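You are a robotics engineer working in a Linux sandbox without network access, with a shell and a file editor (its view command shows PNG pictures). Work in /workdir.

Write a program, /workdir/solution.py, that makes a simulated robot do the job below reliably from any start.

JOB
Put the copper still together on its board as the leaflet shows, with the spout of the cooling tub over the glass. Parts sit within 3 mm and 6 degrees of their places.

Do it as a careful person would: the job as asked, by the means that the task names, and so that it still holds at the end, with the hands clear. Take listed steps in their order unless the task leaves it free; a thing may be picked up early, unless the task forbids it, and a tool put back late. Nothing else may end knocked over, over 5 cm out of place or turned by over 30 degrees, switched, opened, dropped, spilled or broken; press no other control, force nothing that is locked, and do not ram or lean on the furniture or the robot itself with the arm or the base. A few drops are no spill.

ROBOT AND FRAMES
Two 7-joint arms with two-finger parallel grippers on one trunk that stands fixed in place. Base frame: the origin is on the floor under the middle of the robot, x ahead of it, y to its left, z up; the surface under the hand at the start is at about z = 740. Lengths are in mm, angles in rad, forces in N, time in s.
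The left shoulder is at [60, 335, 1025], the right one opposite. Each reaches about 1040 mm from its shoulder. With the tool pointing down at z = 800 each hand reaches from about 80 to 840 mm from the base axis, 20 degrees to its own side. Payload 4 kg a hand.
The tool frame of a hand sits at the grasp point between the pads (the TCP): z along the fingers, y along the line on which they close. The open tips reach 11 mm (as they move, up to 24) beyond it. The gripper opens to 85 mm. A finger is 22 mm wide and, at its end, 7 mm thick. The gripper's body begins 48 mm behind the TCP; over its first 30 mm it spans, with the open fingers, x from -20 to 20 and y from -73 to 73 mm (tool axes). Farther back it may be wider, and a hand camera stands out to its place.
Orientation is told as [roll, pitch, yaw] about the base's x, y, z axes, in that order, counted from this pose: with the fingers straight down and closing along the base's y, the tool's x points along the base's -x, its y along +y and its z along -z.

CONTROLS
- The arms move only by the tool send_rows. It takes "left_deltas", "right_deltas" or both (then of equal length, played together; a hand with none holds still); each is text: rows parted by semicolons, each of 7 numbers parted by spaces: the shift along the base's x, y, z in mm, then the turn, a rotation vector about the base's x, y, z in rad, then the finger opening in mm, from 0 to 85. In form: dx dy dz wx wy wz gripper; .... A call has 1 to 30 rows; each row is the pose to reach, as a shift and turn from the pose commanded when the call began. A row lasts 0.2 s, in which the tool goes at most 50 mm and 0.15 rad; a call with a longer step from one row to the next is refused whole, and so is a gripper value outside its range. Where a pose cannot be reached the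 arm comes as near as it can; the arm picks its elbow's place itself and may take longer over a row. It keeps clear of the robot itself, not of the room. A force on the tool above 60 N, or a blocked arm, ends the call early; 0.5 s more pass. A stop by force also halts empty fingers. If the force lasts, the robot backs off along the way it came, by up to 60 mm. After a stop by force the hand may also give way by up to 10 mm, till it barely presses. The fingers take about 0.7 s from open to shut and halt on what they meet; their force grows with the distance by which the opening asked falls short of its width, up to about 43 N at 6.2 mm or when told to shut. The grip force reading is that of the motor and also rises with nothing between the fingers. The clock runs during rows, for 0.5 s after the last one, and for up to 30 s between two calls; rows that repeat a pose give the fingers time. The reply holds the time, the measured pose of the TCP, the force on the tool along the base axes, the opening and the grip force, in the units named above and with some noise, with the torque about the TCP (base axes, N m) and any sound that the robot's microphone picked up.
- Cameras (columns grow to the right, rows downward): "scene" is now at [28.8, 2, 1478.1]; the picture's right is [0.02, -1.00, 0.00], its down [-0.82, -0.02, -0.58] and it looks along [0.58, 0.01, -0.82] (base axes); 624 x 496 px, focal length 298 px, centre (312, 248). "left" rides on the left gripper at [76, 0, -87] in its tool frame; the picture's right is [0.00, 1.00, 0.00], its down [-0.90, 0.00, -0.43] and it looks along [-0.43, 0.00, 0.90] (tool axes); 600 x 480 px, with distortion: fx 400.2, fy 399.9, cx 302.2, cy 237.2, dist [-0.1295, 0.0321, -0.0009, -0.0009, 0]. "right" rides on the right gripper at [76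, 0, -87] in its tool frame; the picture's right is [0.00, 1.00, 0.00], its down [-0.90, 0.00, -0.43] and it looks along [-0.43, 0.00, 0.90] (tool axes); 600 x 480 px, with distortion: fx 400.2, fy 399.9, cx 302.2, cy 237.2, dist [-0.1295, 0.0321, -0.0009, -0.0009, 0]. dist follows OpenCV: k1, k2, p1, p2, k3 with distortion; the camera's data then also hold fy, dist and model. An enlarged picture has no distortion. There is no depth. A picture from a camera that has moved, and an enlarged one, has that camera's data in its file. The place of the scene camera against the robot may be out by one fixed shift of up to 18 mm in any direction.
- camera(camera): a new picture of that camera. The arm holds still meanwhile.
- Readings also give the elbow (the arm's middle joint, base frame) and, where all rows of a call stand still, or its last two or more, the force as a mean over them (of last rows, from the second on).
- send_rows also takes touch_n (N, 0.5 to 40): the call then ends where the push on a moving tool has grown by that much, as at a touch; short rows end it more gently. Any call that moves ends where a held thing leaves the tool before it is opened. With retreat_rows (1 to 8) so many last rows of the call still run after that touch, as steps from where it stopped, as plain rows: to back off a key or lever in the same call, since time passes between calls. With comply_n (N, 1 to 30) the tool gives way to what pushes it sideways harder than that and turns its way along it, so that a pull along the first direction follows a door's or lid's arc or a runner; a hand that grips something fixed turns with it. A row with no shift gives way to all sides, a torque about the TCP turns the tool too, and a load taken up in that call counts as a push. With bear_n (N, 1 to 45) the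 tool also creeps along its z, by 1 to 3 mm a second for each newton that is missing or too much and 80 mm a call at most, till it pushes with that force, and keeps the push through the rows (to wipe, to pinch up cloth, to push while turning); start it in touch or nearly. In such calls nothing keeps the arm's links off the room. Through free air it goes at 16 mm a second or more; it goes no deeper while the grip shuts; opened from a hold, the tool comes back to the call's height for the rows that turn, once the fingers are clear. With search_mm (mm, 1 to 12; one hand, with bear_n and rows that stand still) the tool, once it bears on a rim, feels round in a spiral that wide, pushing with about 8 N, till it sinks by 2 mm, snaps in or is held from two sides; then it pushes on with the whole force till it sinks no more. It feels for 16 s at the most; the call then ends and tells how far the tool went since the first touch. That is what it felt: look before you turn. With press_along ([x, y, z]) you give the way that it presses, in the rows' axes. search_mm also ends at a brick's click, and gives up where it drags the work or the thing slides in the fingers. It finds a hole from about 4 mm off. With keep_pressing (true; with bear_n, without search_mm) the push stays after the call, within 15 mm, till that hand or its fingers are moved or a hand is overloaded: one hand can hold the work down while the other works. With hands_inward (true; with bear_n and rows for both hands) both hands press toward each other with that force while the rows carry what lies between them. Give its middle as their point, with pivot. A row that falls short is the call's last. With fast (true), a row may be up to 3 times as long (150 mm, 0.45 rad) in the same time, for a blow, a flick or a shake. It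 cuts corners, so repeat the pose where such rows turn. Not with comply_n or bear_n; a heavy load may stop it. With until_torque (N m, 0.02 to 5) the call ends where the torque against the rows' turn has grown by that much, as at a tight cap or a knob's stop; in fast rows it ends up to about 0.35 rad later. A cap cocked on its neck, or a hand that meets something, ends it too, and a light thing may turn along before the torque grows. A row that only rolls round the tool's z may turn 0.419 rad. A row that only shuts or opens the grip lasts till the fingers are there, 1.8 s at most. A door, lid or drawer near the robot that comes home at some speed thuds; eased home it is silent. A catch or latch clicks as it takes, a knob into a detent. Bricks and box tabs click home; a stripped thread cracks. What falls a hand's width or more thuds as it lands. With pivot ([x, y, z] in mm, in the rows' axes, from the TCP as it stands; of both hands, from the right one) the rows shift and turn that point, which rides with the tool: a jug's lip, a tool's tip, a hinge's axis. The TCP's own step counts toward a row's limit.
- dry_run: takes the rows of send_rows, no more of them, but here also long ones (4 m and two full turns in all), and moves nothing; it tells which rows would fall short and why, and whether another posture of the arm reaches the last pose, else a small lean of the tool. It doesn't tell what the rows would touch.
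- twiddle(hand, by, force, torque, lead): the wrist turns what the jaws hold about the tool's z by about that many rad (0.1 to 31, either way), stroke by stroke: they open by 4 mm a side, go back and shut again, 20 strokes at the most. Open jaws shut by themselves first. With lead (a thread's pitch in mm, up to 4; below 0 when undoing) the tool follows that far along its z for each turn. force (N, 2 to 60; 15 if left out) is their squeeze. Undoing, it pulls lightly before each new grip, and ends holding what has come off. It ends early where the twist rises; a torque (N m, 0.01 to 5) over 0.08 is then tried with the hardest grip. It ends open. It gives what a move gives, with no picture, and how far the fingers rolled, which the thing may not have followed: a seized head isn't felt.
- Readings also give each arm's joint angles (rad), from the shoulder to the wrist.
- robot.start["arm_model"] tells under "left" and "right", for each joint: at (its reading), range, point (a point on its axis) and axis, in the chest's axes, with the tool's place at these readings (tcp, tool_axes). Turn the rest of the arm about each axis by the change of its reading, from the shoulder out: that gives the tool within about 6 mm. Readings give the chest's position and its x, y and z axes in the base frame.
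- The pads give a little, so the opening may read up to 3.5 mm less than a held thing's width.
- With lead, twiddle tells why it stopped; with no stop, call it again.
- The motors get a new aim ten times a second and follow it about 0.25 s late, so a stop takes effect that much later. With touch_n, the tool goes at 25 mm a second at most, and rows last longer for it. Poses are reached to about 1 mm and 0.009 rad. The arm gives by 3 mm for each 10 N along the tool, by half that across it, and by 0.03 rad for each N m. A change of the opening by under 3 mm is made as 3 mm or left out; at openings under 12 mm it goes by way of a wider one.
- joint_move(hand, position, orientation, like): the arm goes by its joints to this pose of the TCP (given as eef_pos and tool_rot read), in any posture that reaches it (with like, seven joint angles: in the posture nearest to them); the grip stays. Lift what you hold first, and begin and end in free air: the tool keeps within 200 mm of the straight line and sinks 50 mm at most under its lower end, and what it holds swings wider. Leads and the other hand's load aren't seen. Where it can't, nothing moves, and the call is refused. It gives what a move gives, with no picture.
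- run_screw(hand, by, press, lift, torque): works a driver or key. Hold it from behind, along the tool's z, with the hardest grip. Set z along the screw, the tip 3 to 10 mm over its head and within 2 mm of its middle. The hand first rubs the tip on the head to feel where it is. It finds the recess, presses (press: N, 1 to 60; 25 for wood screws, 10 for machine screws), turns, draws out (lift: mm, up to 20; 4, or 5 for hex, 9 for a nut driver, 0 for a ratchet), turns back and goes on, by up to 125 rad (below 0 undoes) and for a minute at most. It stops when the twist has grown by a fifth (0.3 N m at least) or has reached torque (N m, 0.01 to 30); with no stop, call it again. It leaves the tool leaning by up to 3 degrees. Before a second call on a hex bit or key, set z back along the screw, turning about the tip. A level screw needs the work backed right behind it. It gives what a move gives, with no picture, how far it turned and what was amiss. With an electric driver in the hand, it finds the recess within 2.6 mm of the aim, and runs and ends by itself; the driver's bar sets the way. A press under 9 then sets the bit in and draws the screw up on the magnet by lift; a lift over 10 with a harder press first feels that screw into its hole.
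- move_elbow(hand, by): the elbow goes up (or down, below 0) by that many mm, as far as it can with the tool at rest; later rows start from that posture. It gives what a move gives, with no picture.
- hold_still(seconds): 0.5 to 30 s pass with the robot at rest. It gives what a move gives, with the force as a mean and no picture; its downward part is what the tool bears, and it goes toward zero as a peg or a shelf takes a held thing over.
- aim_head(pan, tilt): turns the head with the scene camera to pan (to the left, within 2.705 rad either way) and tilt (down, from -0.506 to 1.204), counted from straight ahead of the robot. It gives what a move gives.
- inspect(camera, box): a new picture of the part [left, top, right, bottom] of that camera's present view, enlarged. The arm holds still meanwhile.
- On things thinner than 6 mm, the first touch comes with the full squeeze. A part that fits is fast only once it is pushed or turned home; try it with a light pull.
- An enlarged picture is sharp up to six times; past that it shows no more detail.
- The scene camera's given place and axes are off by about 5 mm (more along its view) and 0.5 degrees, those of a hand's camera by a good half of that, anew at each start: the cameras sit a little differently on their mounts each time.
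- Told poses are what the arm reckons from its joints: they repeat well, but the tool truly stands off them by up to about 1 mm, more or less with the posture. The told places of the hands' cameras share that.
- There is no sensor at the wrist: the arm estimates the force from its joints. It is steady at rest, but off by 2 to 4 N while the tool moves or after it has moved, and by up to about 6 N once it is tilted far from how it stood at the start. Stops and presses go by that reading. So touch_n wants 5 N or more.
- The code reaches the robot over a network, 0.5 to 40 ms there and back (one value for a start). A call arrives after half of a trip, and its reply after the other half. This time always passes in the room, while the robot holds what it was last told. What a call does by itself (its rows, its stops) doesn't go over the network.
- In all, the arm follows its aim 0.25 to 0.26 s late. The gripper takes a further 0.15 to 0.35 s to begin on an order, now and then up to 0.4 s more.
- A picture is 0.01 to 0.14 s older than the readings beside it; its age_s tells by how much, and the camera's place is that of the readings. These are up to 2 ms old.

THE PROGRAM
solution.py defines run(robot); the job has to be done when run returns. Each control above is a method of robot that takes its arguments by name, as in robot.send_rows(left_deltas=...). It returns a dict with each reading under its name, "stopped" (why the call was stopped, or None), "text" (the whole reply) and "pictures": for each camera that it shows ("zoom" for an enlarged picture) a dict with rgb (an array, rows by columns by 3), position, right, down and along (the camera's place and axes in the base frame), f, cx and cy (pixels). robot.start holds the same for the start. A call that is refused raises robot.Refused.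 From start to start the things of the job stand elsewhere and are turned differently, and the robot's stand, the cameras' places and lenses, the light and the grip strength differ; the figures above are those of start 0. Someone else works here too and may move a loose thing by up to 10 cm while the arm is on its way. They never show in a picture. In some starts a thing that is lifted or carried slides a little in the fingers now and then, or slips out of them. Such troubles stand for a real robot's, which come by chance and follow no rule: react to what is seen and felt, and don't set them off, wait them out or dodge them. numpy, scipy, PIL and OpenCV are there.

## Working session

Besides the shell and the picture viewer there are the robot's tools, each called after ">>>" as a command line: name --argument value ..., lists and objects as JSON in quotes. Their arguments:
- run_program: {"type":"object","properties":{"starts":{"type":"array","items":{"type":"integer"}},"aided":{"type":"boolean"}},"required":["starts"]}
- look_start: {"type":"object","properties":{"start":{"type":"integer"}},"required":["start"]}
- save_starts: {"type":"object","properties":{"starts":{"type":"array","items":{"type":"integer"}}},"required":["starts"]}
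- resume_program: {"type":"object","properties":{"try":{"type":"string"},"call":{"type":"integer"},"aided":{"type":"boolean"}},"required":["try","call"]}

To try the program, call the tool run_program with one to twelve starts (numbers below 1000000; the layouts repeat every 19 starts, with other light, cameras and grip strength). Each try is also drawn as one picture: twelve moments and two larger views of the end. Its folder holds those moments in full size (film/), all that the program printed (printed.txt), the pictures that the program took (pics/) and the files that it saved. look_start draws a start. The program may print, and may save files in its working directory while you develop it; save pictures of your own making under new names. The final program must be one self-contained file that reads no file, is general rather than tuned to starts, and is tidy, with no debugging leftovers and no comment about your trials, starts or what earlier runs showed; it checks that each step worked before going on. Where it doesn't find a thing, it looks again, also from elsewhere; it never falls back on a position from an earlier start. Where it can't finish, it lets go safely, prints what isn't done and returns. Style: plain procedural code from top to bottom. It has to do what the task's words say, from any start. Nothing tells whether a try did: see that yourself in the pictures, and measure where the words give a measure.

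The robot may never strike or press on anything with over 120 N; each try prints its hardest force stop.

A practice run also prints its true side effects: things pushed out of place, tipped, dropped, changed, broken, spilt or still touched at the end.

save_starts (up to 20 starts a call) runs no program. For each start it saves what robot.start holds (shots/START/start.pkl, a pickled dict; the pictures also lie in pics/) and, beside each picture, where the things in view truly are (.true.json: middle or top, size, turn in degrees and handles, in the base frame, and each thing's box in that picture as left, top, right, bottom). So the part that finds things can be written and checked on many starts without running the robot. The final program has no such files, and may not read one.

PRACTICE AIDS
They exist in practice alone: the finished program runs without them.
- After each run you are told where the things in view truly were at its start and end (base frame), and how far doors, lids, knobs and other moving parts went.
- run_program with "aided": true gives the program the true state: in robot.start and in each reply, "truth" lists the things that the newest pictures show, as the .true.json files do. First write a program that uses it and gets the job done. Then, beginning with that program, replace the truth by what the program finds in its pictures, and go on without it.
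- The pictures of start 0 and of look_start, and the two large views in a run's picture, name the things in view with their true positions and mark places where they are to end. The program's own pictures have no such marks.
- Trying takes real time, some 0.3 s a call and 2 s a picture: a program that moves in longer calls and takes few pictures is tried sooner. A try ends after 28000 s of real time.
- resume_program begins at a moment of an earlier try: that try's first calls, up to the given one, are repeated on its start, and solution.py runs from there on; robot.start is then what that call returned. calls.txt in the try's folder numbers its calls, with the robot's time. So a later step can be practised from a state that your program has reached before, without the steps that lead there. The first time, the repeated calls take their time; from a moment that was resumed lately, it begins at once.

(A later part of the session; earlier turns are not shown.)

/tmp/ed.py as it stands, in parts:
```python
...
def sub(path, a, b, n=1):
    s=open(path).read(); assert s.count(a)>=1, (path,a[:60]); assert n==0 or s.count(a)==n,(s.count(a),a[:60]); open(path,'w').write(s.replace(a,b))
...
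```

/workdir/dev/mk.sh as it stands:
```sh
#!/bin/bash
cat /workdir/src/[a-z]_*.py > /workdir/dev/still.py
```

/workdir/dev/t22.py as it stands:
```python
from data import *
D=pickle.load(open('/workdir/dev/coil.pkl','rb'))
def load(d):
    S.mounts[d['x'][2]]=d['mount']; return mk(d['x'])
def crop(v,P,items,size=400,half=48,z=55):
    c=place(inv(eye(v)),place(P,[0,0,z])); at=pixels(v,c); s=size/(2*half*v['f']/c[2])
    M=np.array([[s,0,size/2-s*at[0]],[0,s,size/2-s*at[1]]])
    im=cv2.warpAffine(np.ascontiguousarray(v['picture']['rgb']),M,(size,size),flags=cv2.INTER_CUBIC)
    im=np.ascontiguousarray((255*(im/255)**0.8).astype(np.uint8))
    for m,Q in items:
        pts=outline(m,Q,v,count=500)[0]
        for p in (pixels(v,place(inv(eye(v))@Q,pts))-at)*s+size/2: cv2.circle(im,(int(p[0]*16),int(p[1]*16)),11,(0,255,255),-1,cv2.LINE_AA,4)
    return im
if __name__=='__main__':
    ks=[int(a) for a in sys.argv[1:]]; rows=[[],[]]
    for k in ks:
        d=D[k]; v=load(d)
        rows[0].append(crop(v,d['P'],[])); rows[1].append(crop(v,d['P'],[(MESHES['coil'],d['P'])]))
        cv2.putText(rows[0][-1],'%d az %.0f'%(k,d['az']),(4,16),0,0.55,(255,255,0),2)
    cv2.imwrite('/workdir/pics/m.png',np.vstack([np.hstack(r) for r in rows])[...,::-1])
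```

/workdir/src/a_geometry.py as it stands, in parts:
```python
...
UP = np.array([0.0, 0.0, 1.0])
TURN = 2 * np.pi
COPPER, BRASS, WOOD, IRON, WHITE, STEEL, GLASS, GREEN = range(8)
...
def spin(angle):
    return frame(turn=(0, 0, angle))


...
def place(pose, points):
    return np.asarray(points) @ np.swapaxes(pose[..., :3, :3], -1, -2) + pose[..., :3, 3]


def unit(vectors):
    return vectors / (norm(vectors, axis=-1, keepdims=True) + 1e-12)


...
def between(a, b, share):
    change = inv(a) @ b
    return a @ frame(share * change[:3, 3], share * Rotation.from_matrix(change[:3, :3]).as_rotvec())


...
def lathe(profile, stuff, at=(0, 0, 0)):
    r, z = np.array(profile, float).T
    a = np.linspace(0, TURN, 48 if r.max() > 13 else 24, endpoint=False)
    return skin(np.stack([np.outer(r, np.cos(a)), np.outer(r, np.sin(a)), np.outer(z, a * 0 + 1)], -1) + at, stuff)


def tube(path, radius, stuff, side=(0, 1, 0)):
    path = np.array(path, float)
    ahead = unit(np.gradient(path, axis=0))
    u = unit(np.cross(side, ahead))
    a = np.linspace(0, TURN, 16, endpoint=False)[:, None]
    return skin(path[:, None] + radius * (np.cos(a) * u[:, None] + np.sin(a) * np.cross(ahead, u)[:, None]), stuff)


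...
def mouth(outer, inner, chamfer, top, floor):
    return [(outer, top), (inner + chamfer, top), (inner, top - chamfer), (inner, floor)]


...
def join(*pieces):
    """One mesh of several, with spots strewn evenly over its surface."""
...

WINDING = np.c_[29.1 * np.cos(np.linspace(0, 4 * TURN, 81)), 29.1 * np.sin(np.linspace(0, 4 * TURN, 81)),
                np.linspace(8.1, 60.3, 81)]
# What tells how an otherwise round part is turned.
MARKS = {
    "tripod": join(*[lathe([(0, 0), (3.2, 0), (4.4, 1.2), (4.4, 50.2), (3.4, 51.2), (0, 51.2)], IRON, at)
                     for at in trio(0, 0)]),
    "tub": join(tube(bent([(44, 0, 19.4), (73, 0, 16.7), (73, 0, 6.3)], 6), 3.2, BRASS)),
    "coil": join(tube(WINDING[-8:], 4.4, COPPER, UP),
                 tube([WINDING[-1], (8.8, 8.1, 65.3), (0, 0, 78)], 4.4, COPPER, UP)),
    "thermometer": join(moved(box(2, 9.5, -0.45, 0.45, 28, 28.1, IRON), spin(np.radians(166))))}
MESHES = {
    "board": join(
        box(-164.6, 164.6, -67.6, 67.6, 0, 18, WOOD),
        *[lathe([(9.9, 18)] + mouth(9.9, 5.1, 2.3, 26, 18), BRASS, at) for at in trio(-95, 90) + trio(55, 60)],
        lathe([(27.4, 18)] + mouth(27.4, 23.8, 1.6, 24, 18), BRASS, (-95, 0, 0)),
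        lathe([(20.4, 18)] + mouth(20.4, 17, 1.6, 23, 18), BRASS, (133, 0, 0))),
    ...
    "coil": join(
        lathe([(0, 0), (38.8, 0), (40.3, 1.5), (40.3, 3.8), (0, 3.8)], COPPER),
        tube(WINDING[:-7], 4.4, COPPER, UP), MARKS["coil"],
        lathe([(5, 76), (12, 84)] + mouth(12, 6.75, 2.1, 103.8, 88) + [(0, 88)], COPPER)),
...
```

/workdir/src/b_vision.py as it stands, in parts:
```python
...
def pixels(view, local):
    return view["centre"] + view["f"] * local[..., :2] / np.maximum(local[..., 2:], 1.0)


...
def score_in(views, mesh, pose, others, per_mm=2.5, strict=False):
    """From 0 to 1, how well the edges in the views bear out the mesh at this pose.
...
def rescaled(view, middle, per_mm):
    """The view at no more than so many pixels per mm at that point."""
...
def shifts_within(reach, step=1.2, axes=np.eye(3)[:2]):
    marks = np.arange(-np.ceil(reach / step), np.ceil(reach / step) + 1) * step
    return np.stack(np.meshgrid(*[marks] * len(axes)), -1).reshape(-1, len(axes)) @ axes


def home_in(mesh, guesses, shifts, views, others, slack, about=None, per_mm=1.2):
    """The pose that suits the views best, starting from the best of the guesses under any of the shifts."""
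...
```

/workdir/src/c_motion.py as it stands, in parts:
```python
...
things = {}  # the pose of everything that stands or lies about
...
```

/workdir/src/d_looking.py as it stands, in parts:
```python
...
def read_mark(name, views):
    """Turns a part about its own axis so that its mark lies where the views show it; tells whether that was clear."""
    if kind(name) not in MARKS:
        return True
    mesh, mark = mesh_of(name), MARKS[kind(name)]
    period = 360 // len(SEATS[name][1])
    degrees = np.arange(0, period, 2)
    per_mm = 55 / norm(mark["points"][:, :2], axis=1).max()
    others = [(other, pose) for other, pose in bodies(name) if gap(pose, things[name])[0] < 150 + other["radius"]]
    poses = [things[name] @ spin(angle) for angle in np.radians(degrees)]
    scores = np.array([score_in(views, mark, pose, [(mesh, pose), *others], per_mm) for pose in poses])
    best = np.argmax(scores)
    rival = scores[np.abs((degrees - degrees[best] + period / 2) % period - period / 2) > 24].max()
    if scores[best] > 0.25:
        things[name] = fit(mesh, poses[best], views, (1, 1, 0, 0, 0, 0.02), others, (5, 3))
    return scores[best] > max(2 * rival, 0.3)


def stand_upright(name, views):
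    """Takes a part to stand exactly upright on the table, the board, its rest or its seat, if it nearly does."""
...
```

View /workdir/pics/m.png

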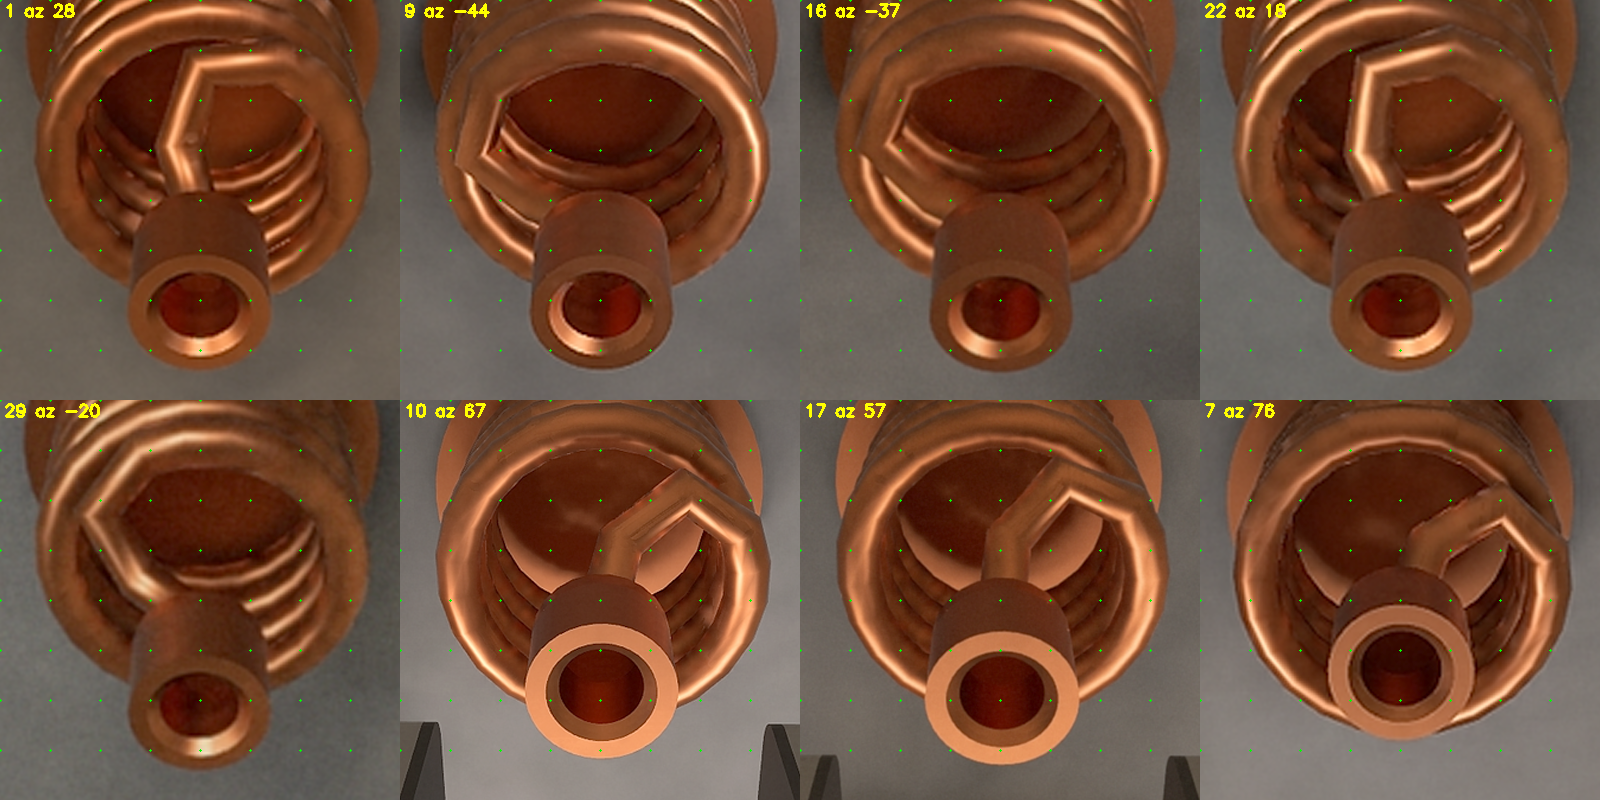

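```bash
cd /workdir/dev && export OMP_NUM_THREADS=1 && cat > /tmp/a.py <<'E'
import sys; sys.path.insert(0,'/workdir/dev')
from t22 import *
obs={'A':{1:(275,72),22:(255,50),9:(95,85),16:(100,78),10:(340,140),17:(335,115)},
'B':{1:(200,70),22:(175,72),29:(100,115),9:(80,160),16:(82,150),10:(287,95),17:(268,80),7:(298,108)},
'C':{1:(182,150),22:(172,155),29:(140,180),10:(218,143),17:(208,138),7:(230,148)}}
for n,o in obs.items():
    A=np.zeros((3,3)); b=np.zeros(3); rays=[]
    for k,p in o.items():
        d=D[k]; v=load(d); P=d['P']
        c=place(inv(eye(v)),place(P,[0,0,68])); at=pixels(v,c); s=400/(2*38*v['f']/c[2])
        q=(np.array(p)-200)/s+at; E=inv(P)@eye(v); r=unit(E[:3,:3]@np.r_[(q-v['centre'])/v['f'],1]); M=np.eye(3)-np.outer(r,r); A+=M; b+=M@E[:3,3]; rays.append((M,E[:3,3]))
    X=np.linalg.solve(A,b); print(n,X,np.hypot(*X[:2]),np.degrees(np.arctan2(X[1],X[0])),[round(float(norm(M@(X-e))),1) for M,e in rays])
E
python /tmp/a.py
```

```text
A [29.13 -0.83 63.25] 29.14431209769738 -1.6271120468386888 [1.4, 1.1, 0.6, 0.8, 0.7, 0.9]
B [21.95 11.76 64.73] 24.90144972783058 28.173254633950442 [0.5, 0.6, 0.3, 1.2, 1.0, 0.5, 1.1, 0.1]
C [ 7.92  8.73 67.91] 11.786872919410895 47.80064134205948 [0.6, 0.8, 0.4, 0.6, 0.9, 0.2]
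```

```bash
cd /workdir/dev && export OMP_NUM_THREADS=1 && cat > /tmp/a.py <<'E'
import sys; sys.path.insert(0,'/workdir/dev')
from t22 import *
ks=[k for k,d in enumerate(D) if d['lab']!='ih' and k<40 and k!=36]
V=[]
for k in ks:
    d=D[k]; v=load(d); v=rescaled(v,place(d['P'],[0,0,60]),3.0); v=dict(v,told=eye(v),camera='scene'); V.append((v,d['P']))
S.mounts['scene']=np.eye(4)
def mesh(x):
    R,r,z0,z1=x[:4]; a=np.linspace(0,4*TURN,81); W=np.c_[R*np.cos(a),R*np.sin(a),np.linspace(z0,z1,81)]
    path=np.vstack([W,x[4:7],x[7:10],[0,0,x[10]]])
    pieces=[lathe([(0,0),(38.8,0),(40.3,1.5),(40.3,3.8),(0,3.8)],COPPER),tube(path,r,COPPER,UP),lathe([(5,76),(12,84)]+mouth(12,6.75,2.1,103.8,88)+[(0,88)],COPPER)]
    return join(*pieces),join(tube(path[-8:],r,COPPER,UP))
def sc(x,which):
    m,mk_=mesh(x)
    return np.mean([score_in([v],m,P,[],9) if which==0 else score_in([v],mk_,P,[(m,P)],9) for v,P in V])
x=np.array([29.1,4.4,8.1,60.3,22,11.8,64.7,7.9,8.7,68,78.])
for it in range(2):
  for j in range(len(x)):
    st=[0.15,0.1,0.3,0.3][j] if j<4 else 0.6 if j<10 else 1.5
    ds=np.arange(-3,4)*st; s=[sc(x+np.eye(len(x))[j]*e,int(j>3)) for e in ds]
    w=np.exp((s-max(s))/0.002); x[j]+=w@ds/w.sum(); print(j,np.array(s).round(3)*100,x[j].round(2),flush=True)
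print(x.round(2).tolist())
E
timeout 550 python /tmp/a.py
```

```text
0 [57.2 59.1 60.8 61.3 61.3 59.8 57.7] 29.16
1 [58.9 59.9 61.  61.4 61.7 61.2 60. ] 4.48
2 [60.7 61.  61.3 61.7 61.8 61.9 61.6] 8.5
3 [61.1 61.3 61.6 61.8 61.5 61.2 60.5] 60.26
4 [45.6 46.  46.2 46.  45.4 45.1 44.2] 21.37
5 [44.7 44.9 45.2 46.2 48.1 48.4 47.1] 12.89
6 [50.3 49.4 48.9 48.2 47.  46.2 45.2] 62.91
7 [46.8 48.6 49.8 50.3 49.4 48.9 49. ] 7.87
8 [47.3 47.9 48.9 50.4 49.2 47.9 46.1] 8.7
9 [49.1 49.5 49.7 50.4 50.1 49.6 49.4] 68.12
10 [50.3 50.3 50.4 50.3 49.8 49.2 49.1] 75.98
0 [58.7 60.9 62.1 62.2 61.4 59.5 56.4] 29.11
1 [60.  61.1 62.  62.2 62.  61.  59.5] 4.49
2 [61.9 62.1 62.2 62.3 62.4 62.1 62. ] 8.6
3 [61.3 61.8 62.1 62.3 62.1 61.9 61.2] 60.27
4 [46.2 47.4 48.8 50.5 50.5 50.  48.8] 21.75
5 [46.9 49.8 51.9 50.6 48.7 47.4 46.7] 12.29
6 [50.4 51.6 52.2 51.8 50.6 49.5 47.8] 62.38
7 [50.1 50.9 52.  52.2 51.  50.1 49.9] 7.73
8 [48.1 48.9 50.4 52.2 52.1 50.1 48. ] 8.88
9 [51.3 52.  52.5 52.5 52.  51.5 50.8] 67.84
10 [52.3 52.7 52.3 52.6 52.1 52.2 51.6] 73.98
[29.11, 4.49, 8.6, 60.27, 21.75, 12.29, 62.38, 7.73, 8.88, 67.84, 73.98]
```

```bash
cd /workdir && export OMP_NUM_THREADS=1 && cat > /tmp/e.py <<'E'
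import sys; sys.path.insert(0,'/workdir/dev')
from ed import *
a,b,c,d,e=['/workdir/src/'+n for n in ('a_geometry.py','b_vision.py','c_motion.py','d_looking.py','e_steps.py')]
between(a,'WINDING =','# What tells','''WINDING = np.array([(29.1 * np.cos(a), 29.1 * np.sin(a), 8.6 + 2.057 * a) for a in np.linspace(0, 4 * TURN, 81)]
                   + [(21.8, 12.3, 62.5), (7.7, 8.9, 67.9), (0, 0, 76)])
''')
between(a,'    "coil": join(tube(WINDING[-8:]','    "thermometer": join(moved','''    "coil": join(tube(WINDING[-5:], 4.5, COPPER, UP)),
''')
sub(a,'''        lathe([(0, 0), (38.8, 0), (40.3, 1.5), (40.3, 3.8), (0, 3.8)], COPPER),
        tube(WINDING[:-7], 4.4, COPPER, UP), MARKS["coil"],''','''        lathe([(0, 0), (38.8, 0), (40.3, 1.5), (40.3, 3.8), (0, 3.8)], COPPER), tube(WINDING, 4.5, COPPER, UP),''')
E
python /tmp/e.py && dev/mk.sh && cd dev && cat > t23.py <<'E'
from t22 import *
m=MESHES['coil']
marks={n:join(tube(WINDING[-n:],4.5,COPPER,UP)) for n in (4,6)}
deg=np.arange(-180,180,3)
res={}
for k,d in enumerate(D):
    if k%2!=int(sys.argv[1]) or d['lab']=='ih' and k<35: continue
    v=load(d); P=home_in(m,[d['P']@spin(2.5)],shifts_within(2),[v],[],(2,2,0,0,0,0))@spin(-2.5)
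    out=''
    for n,mark in marks.items():
      for pm in (2,4):
        s=np.array([score_in([v],mark,P@spin(a),[(m,P@spin(a))],pm) for a in np.radians(deg)]); b=s.argmax(); res[k,n,pm]=s
        out+=' | %d/%d %4d %.2f/%.2f'%(n,pm,deg[b],s[b],s[np.abs((deg-deg[b]+180)%360-180)>24].max())
    print(k,d['lab'],'az %4.0f'%d['az'],'%.1f'%norm((P-d['P'])[:2,3]),out,flush=True)
E
(python t23.py 0 > /tmp/o0 &  python t23.py 1 > /tmp/o1; wait); cat /tmp/o0 /tmp/o1 | sort -k4 -n
```

```text
3 tr az -170 0.1  | 4/2  -54 0.27/0.27 | 4/4    9 0.47/0.24 | 6/2  -18 0.49/0.40 | 6/4  -12 0.48/0.28
4 tr az -170 0.2  | 4/2 -138 0.32/0.27 | 4/4  -90 0.27/0.24 | 6/2  -27 0.40/0.37 | 6/4  -12 0.50/0.41
49 ih az -167 0.0  | 4/2 -150 0.31/0.27 | 4/4  -84 0.32/0.25 | 6/2 -132 0.37/0.34 | 6/4  -84 0.30/0.27
50 ih az -166 0.1  | 4/2  -90 0.32/0.29 | 4/4 -102 0.32/0.26 | 6/2  -81 0.39/0.31 | 6/4  -93 0.32/0.27
8 ex az -165 0.1  | 4/2 -129 0.30/0.27 | 4/4 -129 0.30/0.27 | 6/2   -9 0.47/0.41 | 6/4   -9 0.47/0.41
61 ih az -162 0.0  | 4/2  -93 0.28/0.27 | 4/4   57 0.28/0.23 | 6/2  -81 0.32/0.31 | 6/4   57 0.28/0.25
62 ih az -161 0.0  | 4/2  -93 0.31/0.26 | 4/4  -93 0.31/0.24 | 6/2  -93 0.28/0.27 | 6/4  -93 0.32/0.25
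15 ex az -157 0.2  | 4/2 -123 0.36/0.24 | 4/4 -123 0.36/0.24 | 6/2   -9 0.44/0.35 | 6/4   -9 0.44/0.35
55 tr az -145 0.1  | 4/2   -6 0.39/0.31 | 4/4    0 0.42/0.31 | 6/2   -6 0.54/0.44 | 6/4    0 0.60/0.41
56 tr az -145 0.1  | 4/2   -6 0.39/0.31 | 4/4    0 0.42/0.31 | 6/2   -6 0.54/0.44 | 6/4    0 0.60/0.41
28 ex az -142 0.1  | 4/2   39 0.36/0.29 | 4/4   39 0.36/0.29 | 6/2    0 0.49/0.46 | 6/4    0 0.49/0.46
45 ih az -135 0.0  | 4/2 -102 0.27/0.25 | 4/4  -72 0.25/0.24 | 6/2  -33 0.39/0.30 | 6/4  -45 0.31/0.27
46 ih az -135 0.0  | 4/2 -102 0.26/0.25 | 4/4 -102 0.23/0.22 | 6/2  -30 0.42/0.27 | 6/4  -42 0.34/0.34
59 tr az -108 0.2  | 4/2  -12 0.33/0.31 | 4/4    0 0.35/0.28 | 6/2    0 0.51/0.42 | 6/4    0 0.51/0.36
60 tr az -108 0.2  | 4/2  -12 0.33/0.31 | 4/4    0 0.35/0.28 | 6/2    0 0.51/0.42 | 6/4    0 0.51/0.36
21 ex az -100 0.1  | 4/2   -3 0.37/0.34 | 4/4   -3 0.37/0.34 | 6/2   -6 0.52/0.35 | 6/4   -6 0.52/0.35
43 tr az  -96 0.2  | 4/2   -6 0.36/0.26 | 4/4    0 0.33/0.18 | 6/2   -6 0.49/0.36 | 6/4    0 0.44/0.28
44 tr az  -96 0.2  | 4/2   -6 0.36/0.26 | 4/4    0 0.33/0.18 | 6/2   -6 0.49/0.36 | 6/4    0 0.44/0.28
24 tr az  -95 0.1  | 4/2  -12 0.34/0.30 | 4/4    0 0.36/0.32 | 6/2   -9 0.49/0.32 | 6/4    0 0.49/0.32
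25 tr az  -95 0.4  | 4/2    0 0.41/0.35 | 4/4    0 0.49/0.49 | 6/2    0 0.45/0.35 | 6/4    0 0.52/0.35
0 ex az  -93 0.1  | 4/2   -6 0.36/0.35 | 4/4   -6 0.36/0.35 | 6/2   -3 0.47/0.36 | 6/4   -3 0.47/0.36
47 tr az  -91 0.1  | 4/2   -3 0.40/0.35 | 4/4   -3 0.49/0.27 | 6/2   -3 0.51/0.36 | 6/4   -3 0.55/0.36
48 tr az  -91 0.1  | 4/2   -3 0.40/0.35 | 4/4   -3 0.49/0.27 | 6/2   -3 0.51/0.36 | 6/4   -3 0.55/0.36
39 tr az  -86 0.1  | 4/2   -3 0.37/0.32 | 4/4   -3 0.35/0.30 | 6/2   -3 0.49/0.32 | 6/4    0 0.45/0.27
40 tr az  -86 0.1  | 4/2   -3 0.37/0.32 | 4/4   -3 0.35/0.30 | 6/2   -3 0.49/0.32 | 6/4    0 0.45/0.27
9 ex az  -44 0.0  | 4/2  132 0.45/0.38 | 4/4  132 0.45/0.38 | 6/2   -3 0.45/0.38 | 6/4   -3 0.45/0.38
16 ex az  -37 0.2  | 4/2    0 0.38/0.30 | 4/4    0 0.39/0.32 | 6/2    0 0.46/0.35 | 6/4    0 0.45/0.29
41 ih az  -30 0.0  | 4/2   -3 0.39/0.38 | 4/4    0 0.39/0.29 | 6/2   -3 0.47/0.45 | 6/4    0 0.47/0.34
42 ih az  -30 0.1  | 4/2   42 0.34/0.32 | 4/4   -3 0.36/0.27 | 6/2   42 0.39/0.34 | 6/4    0 0.36/0.31
29 ex az  -20 0.2  | 4/2    0 0.44/0.28 | 4/4    0 0.44/0.28 | 6/2    0 0.51/0.37 | 6/4    0 0.51/0.37
22 ex az   18 0.2  | 4/2    0 0.50/0.32 | 4/4    0 0.50/0.32 | 6/2    0 0.54/0.35 | 6/4    0 0.54/0.35
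1 ex az   28 0.2  | 4/2    0 0.47/0.35 | 4/4    0 0.47/0.35 | 6/2    0 0.48/0.38 | 6/4    0 0.48/0.38
18 tr az   56 0.2  | 4/2    0 0.47/0.33 | 4/4    0 0.47/0.26 | 6/2    0 0.57/0.36 | 6/4    0 0.55/0.25
17 tr az   57 0.1  | 4/2    0 0.51/0.31 | 4/4    0 0.47/0.31 | 6/2    0 0.55/0.35 | 6/4    0 0.53/0.29
35 tr az   62 0.2  | 4/2    0 0.44/0.35 | 4/4    0 0.48/0.33 | 6/2    0 0.51/0.33 | 6/4    0 0.52/0.32
36 tr az   62 0.2  | 4/2    0 0.44/0.35 | 4/4    0 0.48/0.33 | 6/2    0 0.51/0.33 | 6/4    0 0.52/0.32
10 tr az   67 0.0  | 4/2    0 0.50/0.37 | 4/4    0 0.55/0.30 | 6/2    0 0.57/0.34 | 6/4    0 0.61/0.31
11 tr az   67 0.1  | 4/2    0 0.47/0.32 | 4/4    0 0.54/0.39 | 6/2    0 0.57/0.34 | 6/4    0 0.65/0.27
7 ex az   76 0.2  | 4/2    0 0.45/0.37 | 4/4    0 0.45/0.37 | 6/2    0 0.55/0.39 | 6/4    0 0.55/0.39
14 ex az   83 0.1  | 4/2    0 0.41/0.34 | 4/4    0 0.41/0.34 | 6/2    0 0.49/0.36 | 6/4    0 0.49/0.36
57 ih az   93 0.0  | 4/2    0 0.41/0.30 | 4/4    0 0.49/0.25 | 6/2    0 0.51/0.33 | 6/4    0 0.58/0.27
58 ih az   93 0.0  | 4/2    0 0.47/0.33 | 4/4    0 0.53/0.32 | 6/2    0 0.54/0.34 | 6/4    0 0.56/0.32
30 ex az   99 0.1  | 4/2  -84 0.39/0.33 | 4/4  -84 0.39/0.33 | 6/2  -12 0.39/0.35 | 6/4  -12 0.39/0.35
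37 ih az  121 0.0  | 4/2   -3 0.55/0.41 | 4/4   -3 0.49/0.34 | 6/2   -3 0.52/0.42 | 6/4   -3 0.49/0.37
38 ih az  121 0.0  | 4/2   -3 0.54/0.31 | 4/4   -3 0.47/0.25 | 6/2   -3 0.54/0.35 | 6/4   -3 0.48/0.29
51 tr az  122 0.0  | 4/2    0 0.44/0.40 | 4/4    0 0.39/0.38 | 6/2    0 0.57/0.37 | 6/4    0 0.52/0.30
52 tr az  122 0.0  | 4/2    0 0.44/0.40 | 4/4    0 0.39/0.38 | 6/2    0 0.57/0.37 | 6/4    0 0.52/0.30
23 ex az  124 0.1  | 4/2  -60 0.44/0.42 | 4/4  -60 0.44/0.42 | 6/2    0 0.53/0.37 | 6/4    0 0.53/0.37
53 ih az  136 0.2  | 4/2    0 0.41/0.28 | 4/4    0 0.38/0.25 | 6/2    0 0.40/0.35 | 6/4    0 0.39/0.28
54 ih az  138 0.1  | 4/2    0 0.43/0.30 | 4/4    0 0.56/0.24 | 6/2    0 0.44/0.28 | 6/4    0 0.55/0.28
2 ex az  149 0.2  | 4/2    0 0.40/0.35 | 4/4    0 0.48/0.29 | 6/2    0 0.43/0.38 | 6/4    0 0.49/0.34
32 tr az  153 0.5  | 4/2    3 0.40/0.39 | 4/4   -9 0.40/0.39 | 6/2    3 0.39/0.34 | 6/4   -9 0.41/0.29
31 tr az  154 0.2  | 4/2    0 0.41/0.30 | 4/4    0 0.39/0.37 | 6/2    0 0.42/0.30 | 6/4    0 0.42/0.25
```

```bash
cd /workdir && export OMP_NUM_THREADS=1 && cat > /tmp/e.py <<'E'
import sys; sys.path.insert(0,'/workdir/dev')
from ed import *
a,b,c,d,e=['/workdir/src/'+n for n in ('a_geometry.py','b_vision.py','c_motion.py','d_looking.py','e_steps.py')]
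sub(a,'WINDING[-5:]','WINDING[-6:]')
sub(d,'''per_mm = 55 / norm(mark["points"][:, :2], axis=1).max()''','''per_mm = 60 / norm(mark["points"][:, :2], axis=1).mean()''')
E
python /tmp/e.py && dev/mk.sh && cd dev && cat > t24.py <<'E'
from t22 import *
import time
m=MESHES['coil']
for k0 in (0,7,14,21,28):
  for start in (1.0,3.0,5.0):
    vs=[]; S.things.clear(); S.things['coil']=D[k0]['P']@spin(start); out=''; t=time.time()
    for d in D[k0:k0+3]:
        vs.append(load(d))
        S.things['coil']=home_in(m,[S.things['coil']],shifts_within(4),vs,[],(3,3,3,.05,.05,.05))
        up=S.stand_upright('coil',vs); ok=S.read_mark('coil',vs); Q=inv(d['P'])@S.things['coil']
        out+=' | %s %s %.1f %s'%(up,ok,np.degrees(np.arctan2(Q[1,0],Q[0,0])),Q[:2,3].round(1))
    print(k0,out,'%.1fs'%(time.time()-t))
E
python t24.py
```

```text
0  | True False -4.9 [ 0.  -0.1] | True False -0.6 [-0.  0.] | True False -0.3 [-0.1 -0.1] 3.9s
0  | True False -4.9 [ 0.  -0.1] | True False -0.6 [-0.  0.] | True False -0.3 [-0.1 -0.1] 3.8s
0  | True False -1.9 [ 0. -0.] | True False -0.5 [-0.  0.] | True False -0.3 [-0.1 -0.1] 4.2s
7  | True False -0.6 [-0.  0.] | True False -0.1 [ 0.1 -0. ] | True False 0.1 [0.3 0.2] 3.6s
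7  | True False -0.0 [-0. -0.] | True False -0.1 [ 0.1 -0. ] | True False 0.1 [0.3 0.2] 3.0s
7  | True False 0.0 [ 0. -0.] | True False -0.1 [ 0.1 -0. ] | True False 0.2 [0.3 0.2] 3.0s
14  | True False -1.0 [-0. -0.] | True False 0.4 [0.3 0.2] | True False -1.4 [-0.3  0. ] 3.3s
14  | True False -1.0 [-0. -0.] | True False 0.4 [0.3 0.2] | True False -1.4 [-0.3  0. ] 3.1s
14  | True False -0.2 [-0.  0.] | True False 0.6 [0.2 0.2] | True False -1.4 [-0.3  0. ] 2.9s
21  | True False -2.9 [0. 0.] | True False -0.9 [ 0.1 -0. ] | True False -1.2 [ 0.1 -0. ] 3.0s
21  | True False -4.6 [0.  0.1] | True False -0.9 [ 0.1 -0. ] | True False -1.2 [ 0.1 -0. ] 2.8s
21  | True False -5.9 [-0.  0.] | True False 0.3 [ 0. -0.] | True False -1.2 [ 0.1 -0. ] 3.3s
28  | True False 0.1 [-0.1 -0. ] | True False 0.5 [-0.  -0.5] | True False 0.7 [ 0.4 -0.2] 3.6s
28  | True False 0.1 [-0.1 -0. ] | True False 0.5 [-0.  -0.5] | True False 0.8 [ 0.4 -0.2] 3.4s
28  | True False 1.4 [-0.1 -0. ] | True False 0.7 [-0.  -0.5] | True False 0.7 [ 0.4 -0.2] 2.7s
```

```bash
cd /workdir && grep -n -B16 -A22 "turned in the fingers" runs/018_start53/log.txt | cut -c1-220
```

```text
337-  #324 r 1 rows [-0.3, 1.0, 0.2] -> [624.7, -429.3, 870.2] [-0.05, 0.0, -2.93] w22.6 F[-3.0, 0.0, 1.0] 
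338-  #325 r 11 rows [-0.6, 2.6, -53.5] {'touch_n': 8}-> [623.4, -427.0, 816.8] [-0.05, 0.0, -2.93] w22.6 F[-0.0, 0.0, 3.0] 
339-  #326 pause ([623.8, -427.0, 817.4], 22.6, [0.0, 0.2, 3.1])
340-#327 track tub right True 0.67 ([614.0, -381.7, 740.0], [-0.0, 0.0, 72.1]) ([-1.8, 0.2, 0.0], 0.0)
341-  #328 r 1 rows [-0.3, 0.3, 0.1] -> [623.8, -427.0, 817.3] [-0.05, 0.0, -2.93] w22.6 F[0.0, 0.0, 3.0] 
342-  #329 pause ([623.8, -427.0, 817.3], 22.6, [0.0, 0.2, 3.1])
343-  #330 r 1 rows [0.0, 0.0, 0.0] -> [623.7, -426.6, 817.2] [-0.05, -0.0, -2.93] w4.7 F[0.0, -1.0, 2.0] 
344-  #331 pause ([623.7, -426.6, 817.2], 4.7, [0.3, -0.7, 2.3])
345-  #332 r 5 rows [0.0, 0.0, 20.0] -> [623.7, -427.0, 837.8] [-0.05, 0.0, -2.93] w4.7 F[1.0, -1.0, -4.0] 
346-  #333 pause ([623.6, -427.0, 837.4], 4.7, [1.0, -1.3, -4.1])
347-#334 inhand tub 0.70 change ([0.0, -0.9, -0.6], [-0.3, 0.1, -2.2]) ([-1.1, -0.1, 1.1], -1.0)
348-#334 PLAN tub 0 right 5.2 depth 7 tipz 52.2 lean [0.05, 0.06] span/bend/roll/twist [[589.0, 644.0], [1.0, 1.3], [0.4, 1.5], [0.1, -0.0]]  0.0s
349-  #336 r 12 rows [-51.2, 258.3, 15.0] -> [572.7, -167.6, 852.2] [-0.03, -0.0, -1.84] w3.9 F[0.0, -1.0, -2.0] 
350-  #337 r 11 rows [-42.2, 212.7, 55.8] -> [530.6, 44.8, 907.4] [-0.06, -0.0, -0.94] w3.9 F[-2.0, -3.0, -1.0] 
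351-  #338 pause ([530.4, 44.7, 908.1], 3.9, [-2.0, -2.5, -0.3])
352-#339 inhand tub 0.56 change ([1.6, -0.0, 14.9], [-0.8, -1.3, 0.2]) ([0.1, -1.0, 4.0], 6.0)
353:#339 PRINT Trying again: the tub has turned in the fingers
354-  #340 r 6 rows [0.0, 0.0, 25.0] -> [530.4, 44.8, 933.4] [-0.06, -0.0, -0.94] w3.9 F[-2.0, -1.0, -2.0] 
355-#340 PLAN tub 0 right 5.2 depth 7 tipz 67.0 lean [0.06, 0.08] span/bend/roll/twist [[660.0, 653.0], [1.4, 1.4], [1.5, 1.5], [-0.0, 0.0]]  0.1s
356-  #342 r 1 rows [1.9, -0.9, 0.0] -> [532.1, 43.8, 933.0] [-0.07, 0.02, -0.94] w3.9 F[-2.0, -1.0, -2.0] 
357-  #343 r 1 rows [0.0, -0.0, -10.1] -> [532.4, 43.8, 922.8] [-0.07, 0.02, -0.94] w3.9 F[-1.0, -2.0, -1.0] 
358-  #344 pause ([532.2, 43.8, 922.9], 3.9, [-0.7, -1.9, -1.1])
359-#345 inhand tub 0.57 change ([-0.3, -0.1, 0.1], [0.0, -0.1, -0.1]) ([-1.1, -1.4, 1.3], 6.0)
360-  #346 pause ([532.2, 43.8, 922.9], 3.9, [-0.7, -1.9, -1.2])
361-#347 still 0.49 change ([-0.1, 0.5, 0.0], [-0.0, -0.0, 0.2]) ([-0.2, -1.5, 0.0], 0.0)
362-  #348 r 1 rows [0.0, -0.3, -7.8] -> [532.4, 42.9, 914.9] [-0.07, 0.02, -0.94] w3.9 F[-1.0, -3.0, -1.0] 
363-  #349 r 1 rows [-0.0, 0.1, -8.0] -> [532.7, 43.7, 907.8] [-0.07, 0.02, -0.94] w3.9 F[-0.0, -2.0, 1.0] 
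364-  #350 pause ([532.6, 43.8, 907.7], 3.9, [-0.3, -1.5, 0.7])
365-  #351 r 7 rows [-0.1, -0.1, -12.6] {'touch_n': 15}-> [532.3, 43.9, 896.7] [-0.07, 0.02, -0.94] w3.9 F[-1.0, -0.0, 3.0] 
366-  #352 pause ([532.2, 43.4, 896.8], 3.9, [-1.6, 1.6, 4.1])
367-  #353 r 1 rows [0.0, 0.0, 0.0] -> [532.4, 42.7, 896.8] [-0.07, 0.02, -0.94] w14.8 F[-2.0, 0.0, 1.0] 
368-  #354 pause ([532.3, 42.7, 896.6], 14.8, [-1.4, 0.1, 1.6])
369-  #355 r 6 rows [3.8, 1.5, 54.8] -> [535.8, 44.9, 950.3] [-0.07, 0.02, -0.94] w14.8 F[0.0, 1.0, -0.0] 
370-#355 PUT tub
371-  #356 pause ([536.0, 44.8, 949.8], 14.8, [0.0, 1.3, -0.2])
372-   mark tub False 0.35/0.20 ([-1.1, -1.7, 0.5], 0.0)
373-  #359 r 11 rows [-48.0, -23.8, 68.5] -> [487.2, 21.1, 1018.1] [-0.0, -0.0, -2.36] w14.8 F[-1.0, -0.0, -2.0] 
374-  #360 pause ([487.4, 21.1, 1017.7], 14.8, [-0.7, -0.4, -1.4])
375-   mark tub True 0.37/0.16 ([-1.1, -1.5, 0.5], 0.0)
```

>>> run_program --starts '[54,57,58,59]' --aided true

```text
start 54: the program ran to its end; ended at 636 s after 508 calls; force stops 0; side effects: none; picture: runs/020_start54/film.png
truly, at the start (base frame, mm): still board middle [456.0, -124.0, 753.0], turned -94.0 degrees; spirit burner middle [348.0, 283.0, 758.0], turned -10.0 degrees; iron tripod middle [319.0, 169.0, 767.0], turned 128.0 degrees; iron tripod middle [387.0, -426.0, 767.0], turned -116.0 degrees; copper boiler middle [546.0, 344.0, 783.0], turned -27.0 degrees; brass sieve middle [490.0, 133.0, 759.0], turned -165.0 degrees; onion head middle [622.0, -149.0, 777.0], turned -145.0 degrees; tasting glass middle [583.0, -546.0, 762.0], turned -117.0 degrees; cooling tub middle [577.0, -439.0, 781.0], turned -175.0 degrees; copper coil middle [625.0, -281.0, 792.0], turned 4.0 degrees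; swan neck middle [259.0, -38.0, 799.0], turned -84.0 degrees; dial thermometer middle [269.0, -341.0, 754.0], turned -51.0 degrees; pipe rest middle [259.0, -38.0, 768.0], turned -84.0 degrees; thermometer rest middle [280.0, -260.0, 749.0], turned -90.0 degrees
truly, at the end (base frame, mm): still board middle [456.0, -124.0, 753.0], turned -94.0 degrees; spirit burner middle [463.0, -29.0, 776.0], turned -44.0 degrees; iron tripod middle [461.0, -27.0, 785.0], turned 116.0 degrees; iron tripod middle [455.0, -181.0, 785.0], turned -35.0 degrees; copper boiler middle [463.0, -30.0, 847.0], turned -76.0 degrees; brass sieve middle [463.0, -31.0, 892.0], turned 177.0 degrees; onion head middle [463.0, -30.0, 917.0], turned -133.0 degrees; tasting glass middle [446.0, -257.0, 780.0], turned -90.0 degrees; cooling tub middle [451.0, -193.0, 845.0], turned -94.0 degrees; copper coil middle [452.0, -179.0, 868.0], turned -94.0 degrees; swan neck middle [457.0, -105.0, 957.0], turned -94.0 degrees; dial thermometer middle [461.0, -57.0, 1009.0], turned -95.0 degrees
VERDICT ok burn 0.4/0 trip 1.0/0 trip 0.1/1 boil 1.0/0 siev 2.1/0 head 1.0/0 gla

start 57: the program ran to its end; ended at 634 s after 536 calls; force stops 0; side effects: none; picture: runs/020_start57/film.png
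truly, at the start (base frame, mm): still board middle [496.0, 104.0, 753.0], turned -93.0 degrees; spirit burner middle [401.0, 508.0, 758.0], turned 161.0 degrees; iron tripod middle [491.0, 380.0, 767.0], turned -53.0 degrees; iron tripod middle [381.0, -397.0, 767.0], turned 60.0 degrees; copper boiler middle [660.0, 401.0, 783.0], turned -79.0 degrees; brass sieve middle [666.0, 172.0, 759.0], turned -4.0 degrees; onion head middle [686.0, 52.0, 777.0], turned 86.0 degrees; tasting glass middle [473.0, -140.0, 762.0], turned 116.0 degrees; cooling tub middle [733.0, -125.0, 781.0], turned 87.0 degrees; copper coil middle [542.0, -287.0, 792.0], turned -63.0 degrees; swan neck middle [377.0, -1.0, 799.0], turned -89.0 degrees; dial thermometer middle [354.0, 219.0, 754.0], turned 68.0 degrees; pipe rest middle [377.0, -1.0, 768.0], turned -89.0 degrees; thermometer rest middle [380.0, -160.0, 749.0], turned -90.0 degrees; leaflet middle [889.0, 279.0, 873.0], turned -87.0 degrees
truly, at the end (base frame, mm): still board middle [496.0, 104.0, 753.0], turned -93.0 degrees; iron tripod middle [499.0, 196.0, 785.0], turned -122.0 degrees; iron tripod middle [493.0, 53.0, 785.0], turned 87.0 degrees; copper boiler middle [501.0, 199.0, 847.0], turned -179.0 degrees; brass sieve middle [501.0, 198.0, 892.0], turned -2.0 degrees; onion head middle [500.0, 198.0, 917.0], turned 99.0 degrees; tasting glass middle [489.0, -28.0, 780.0], turned 128.0 degrees; cooling tub middle [492.0, 35.0, 845.0], turned -92.0 degrees; copper coil middle [493.0, 48.0, 868.0], turned -92.0 degrees; swan neck middle [497.0, 122.0, 957.0], turned -93.0 degrees; dial thermometer middle [498.0, 172.0, 1009.0], turned -93.0 degrees
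VERDICT ok burn 0.1/0 trip 0.2/1 trip 0.5/0 boil 0.5/0 siev 1.3/0 head 1.4/0 gla

start 58: the program ran to its end; ended at 720 s after 567 calls; force stops 0; side effects: none; picture: runs/020_start58/film.png
truly, at the start (base frame, mm): still board middle [709.0, 58.0, 753.0], turned 92.0 degrees; spirit burner middle [502.0, 404.0, 758.0], turned 123.0 degrees; iron tripod middle [443.0, 261.0, 767.0], turned 173.0 degrees; iron tripod middle [466.0, -272.0, 767.0], turned 21.0 degrees; copper boiler middle [646.0, 509.0, 783.0], turned -99.0 degrees; brass sieve middle [572.0, 35.0, 759.0], turned -4.0 degrees; onion head middle [559.0, 214.0, 777.0], turned -10.0 degrees; tasting glass middle [765.0, -262.0, 762.0], turned -154.0 degrees; cooling tub middle [649.0, -427.0, 781.0], turned -41.0 degrees; copper coil middle [558.0, -101.0, 792.0], turned 86.0 degrees; swan neck middle [433.0, 57.0, 799.0], turned -84.0 degrees; dial thermometer middle [367.0, -40.0, 754.0], turned -87.0 degrees; thermometer rest middle [430.0, -110.0, 749.0], turned -90.0 degrees; pipe rest middle [433.0, 57.0, 768.0], turned -84.0 degrees
truly, at the end (base frame, mm): still board middle [709.0, 58.0, 753.0], turned 92.0 degrees; spirit burner middle [712.0, -37.0, 776.0], turned 47.0 degrees; iron tripod middle [707.0, 109.0, 785.0], turned -88.0 degrees; iron tripod middle [713.0, -40.0, 785.0], turned -58.0 degrees; copper boiler middle [711.0, -36.0, 847.0], turned -159.0 degrees; brass sieve middle [711.0, -36.0, 892.0], turned -48.0 degrees; onion head middle [711.0, -37.0, 917.0], turned -39.0 degrees; tasting glass middle [705.0, 191.0, 780.0], turned 164.0 degrees; cooling tub middle [706.0, 128.0, 845.0], turned 91.0 degrees; copper coil middle [707.0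, 113.0, 868.0], turned 92.0 degrees; swan neck middle [708.0, 38.0, 957.0], turned 92.0 degrees; dial thermometer middle [709.0, -11.0, 1009.0], turned 90.0 degrees
VERDICT ok burn 0.3/0 trip 1.2/0 trip 0.4/0 boil 1.7/0 siev 1.9/0 head 1.4/0 gla

start 59: the program ran to its end; ended at 671 s after 546 calls; force stops 0; side effects: none; picture: runs/020_start59/film.png
truly, at the start (base frame, mm): still board middle [398.0, -42.0, 753.0], turned -88.0 degrees; spirit burner middle [253.0, 379.0, 758.0], turned 116.0 degrees; iron tripod middle [332.0, 236.0, 767.0], turned 157.0 degrees; iron tripod middle [290.0, -399.0, 767.0], turned -97.0 degrees; copper boiler middle [470.0, 412.0, 783.0], turned 129.0 degrees; brass sieve middle [254.0, 94.0, 759.0], turned 17.0 degrees; onion head middle [509.0, 238.0, 777.0], turned 14.0 degrees; tasting glass middle [607.0, -363.0, 762.0], turned -131.0 degrees; cooling tub middle [468.0, -327.0, 781.0], turned 11.0 degrees; copper coil middle [603.0, -81.0, 792.0], turned 121.0 degrees; swan neck middle [256.0, -74.0, 799.0], turned -90.0 degrees; dial thermometer middle [393.0, -558.0, 754.0], turned 51.0 degrees; thermometer rest middle [280.0, -210.0, 749.0], turned -90.0 degrees; pipe rest middle [256.0, -74.0, 768.0], turned -90.0 degrees; leaflet middle [694.0, 344.0, 873.0], turned -90.0 degrees
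truly, at the end (base frame, mm): still board middle [398.0, -42.0, 753.0], turned -88.0 degrees; iron tripod middle [392.0, 56.0, 785.0], turned 122.0 degrees; iron tripod middle [403.0, -98.0, 785.0], turned -28.0 degrees; copper boiler middle [393.0, 52.0, 847.0], turned 73.0 degrees; onion head middle [394.0, 53.0, 917.0], turned -14.0 degrees; tasting glass middle [402.0, -174.0, 780.0], turned -98.0 degrees; cooling tub middle [400.0, -111.0, 845.0], turned -88.0 degrees; copper coil middle [400.0, -97.0, 868.0], turned -85.0 degrees; swan neck middle [397.0, -22.0, 957.0], turned -88.0 degrees; dial thermometer middle [395.0, 27.0, 1009.0], turned -86.0 degrees
VERDICT ok burn 0.3/0 trip 0.8/0 trip 0.7/0 boil 2.0/0 siev 1.2/0 head 0.8/0 gla
```

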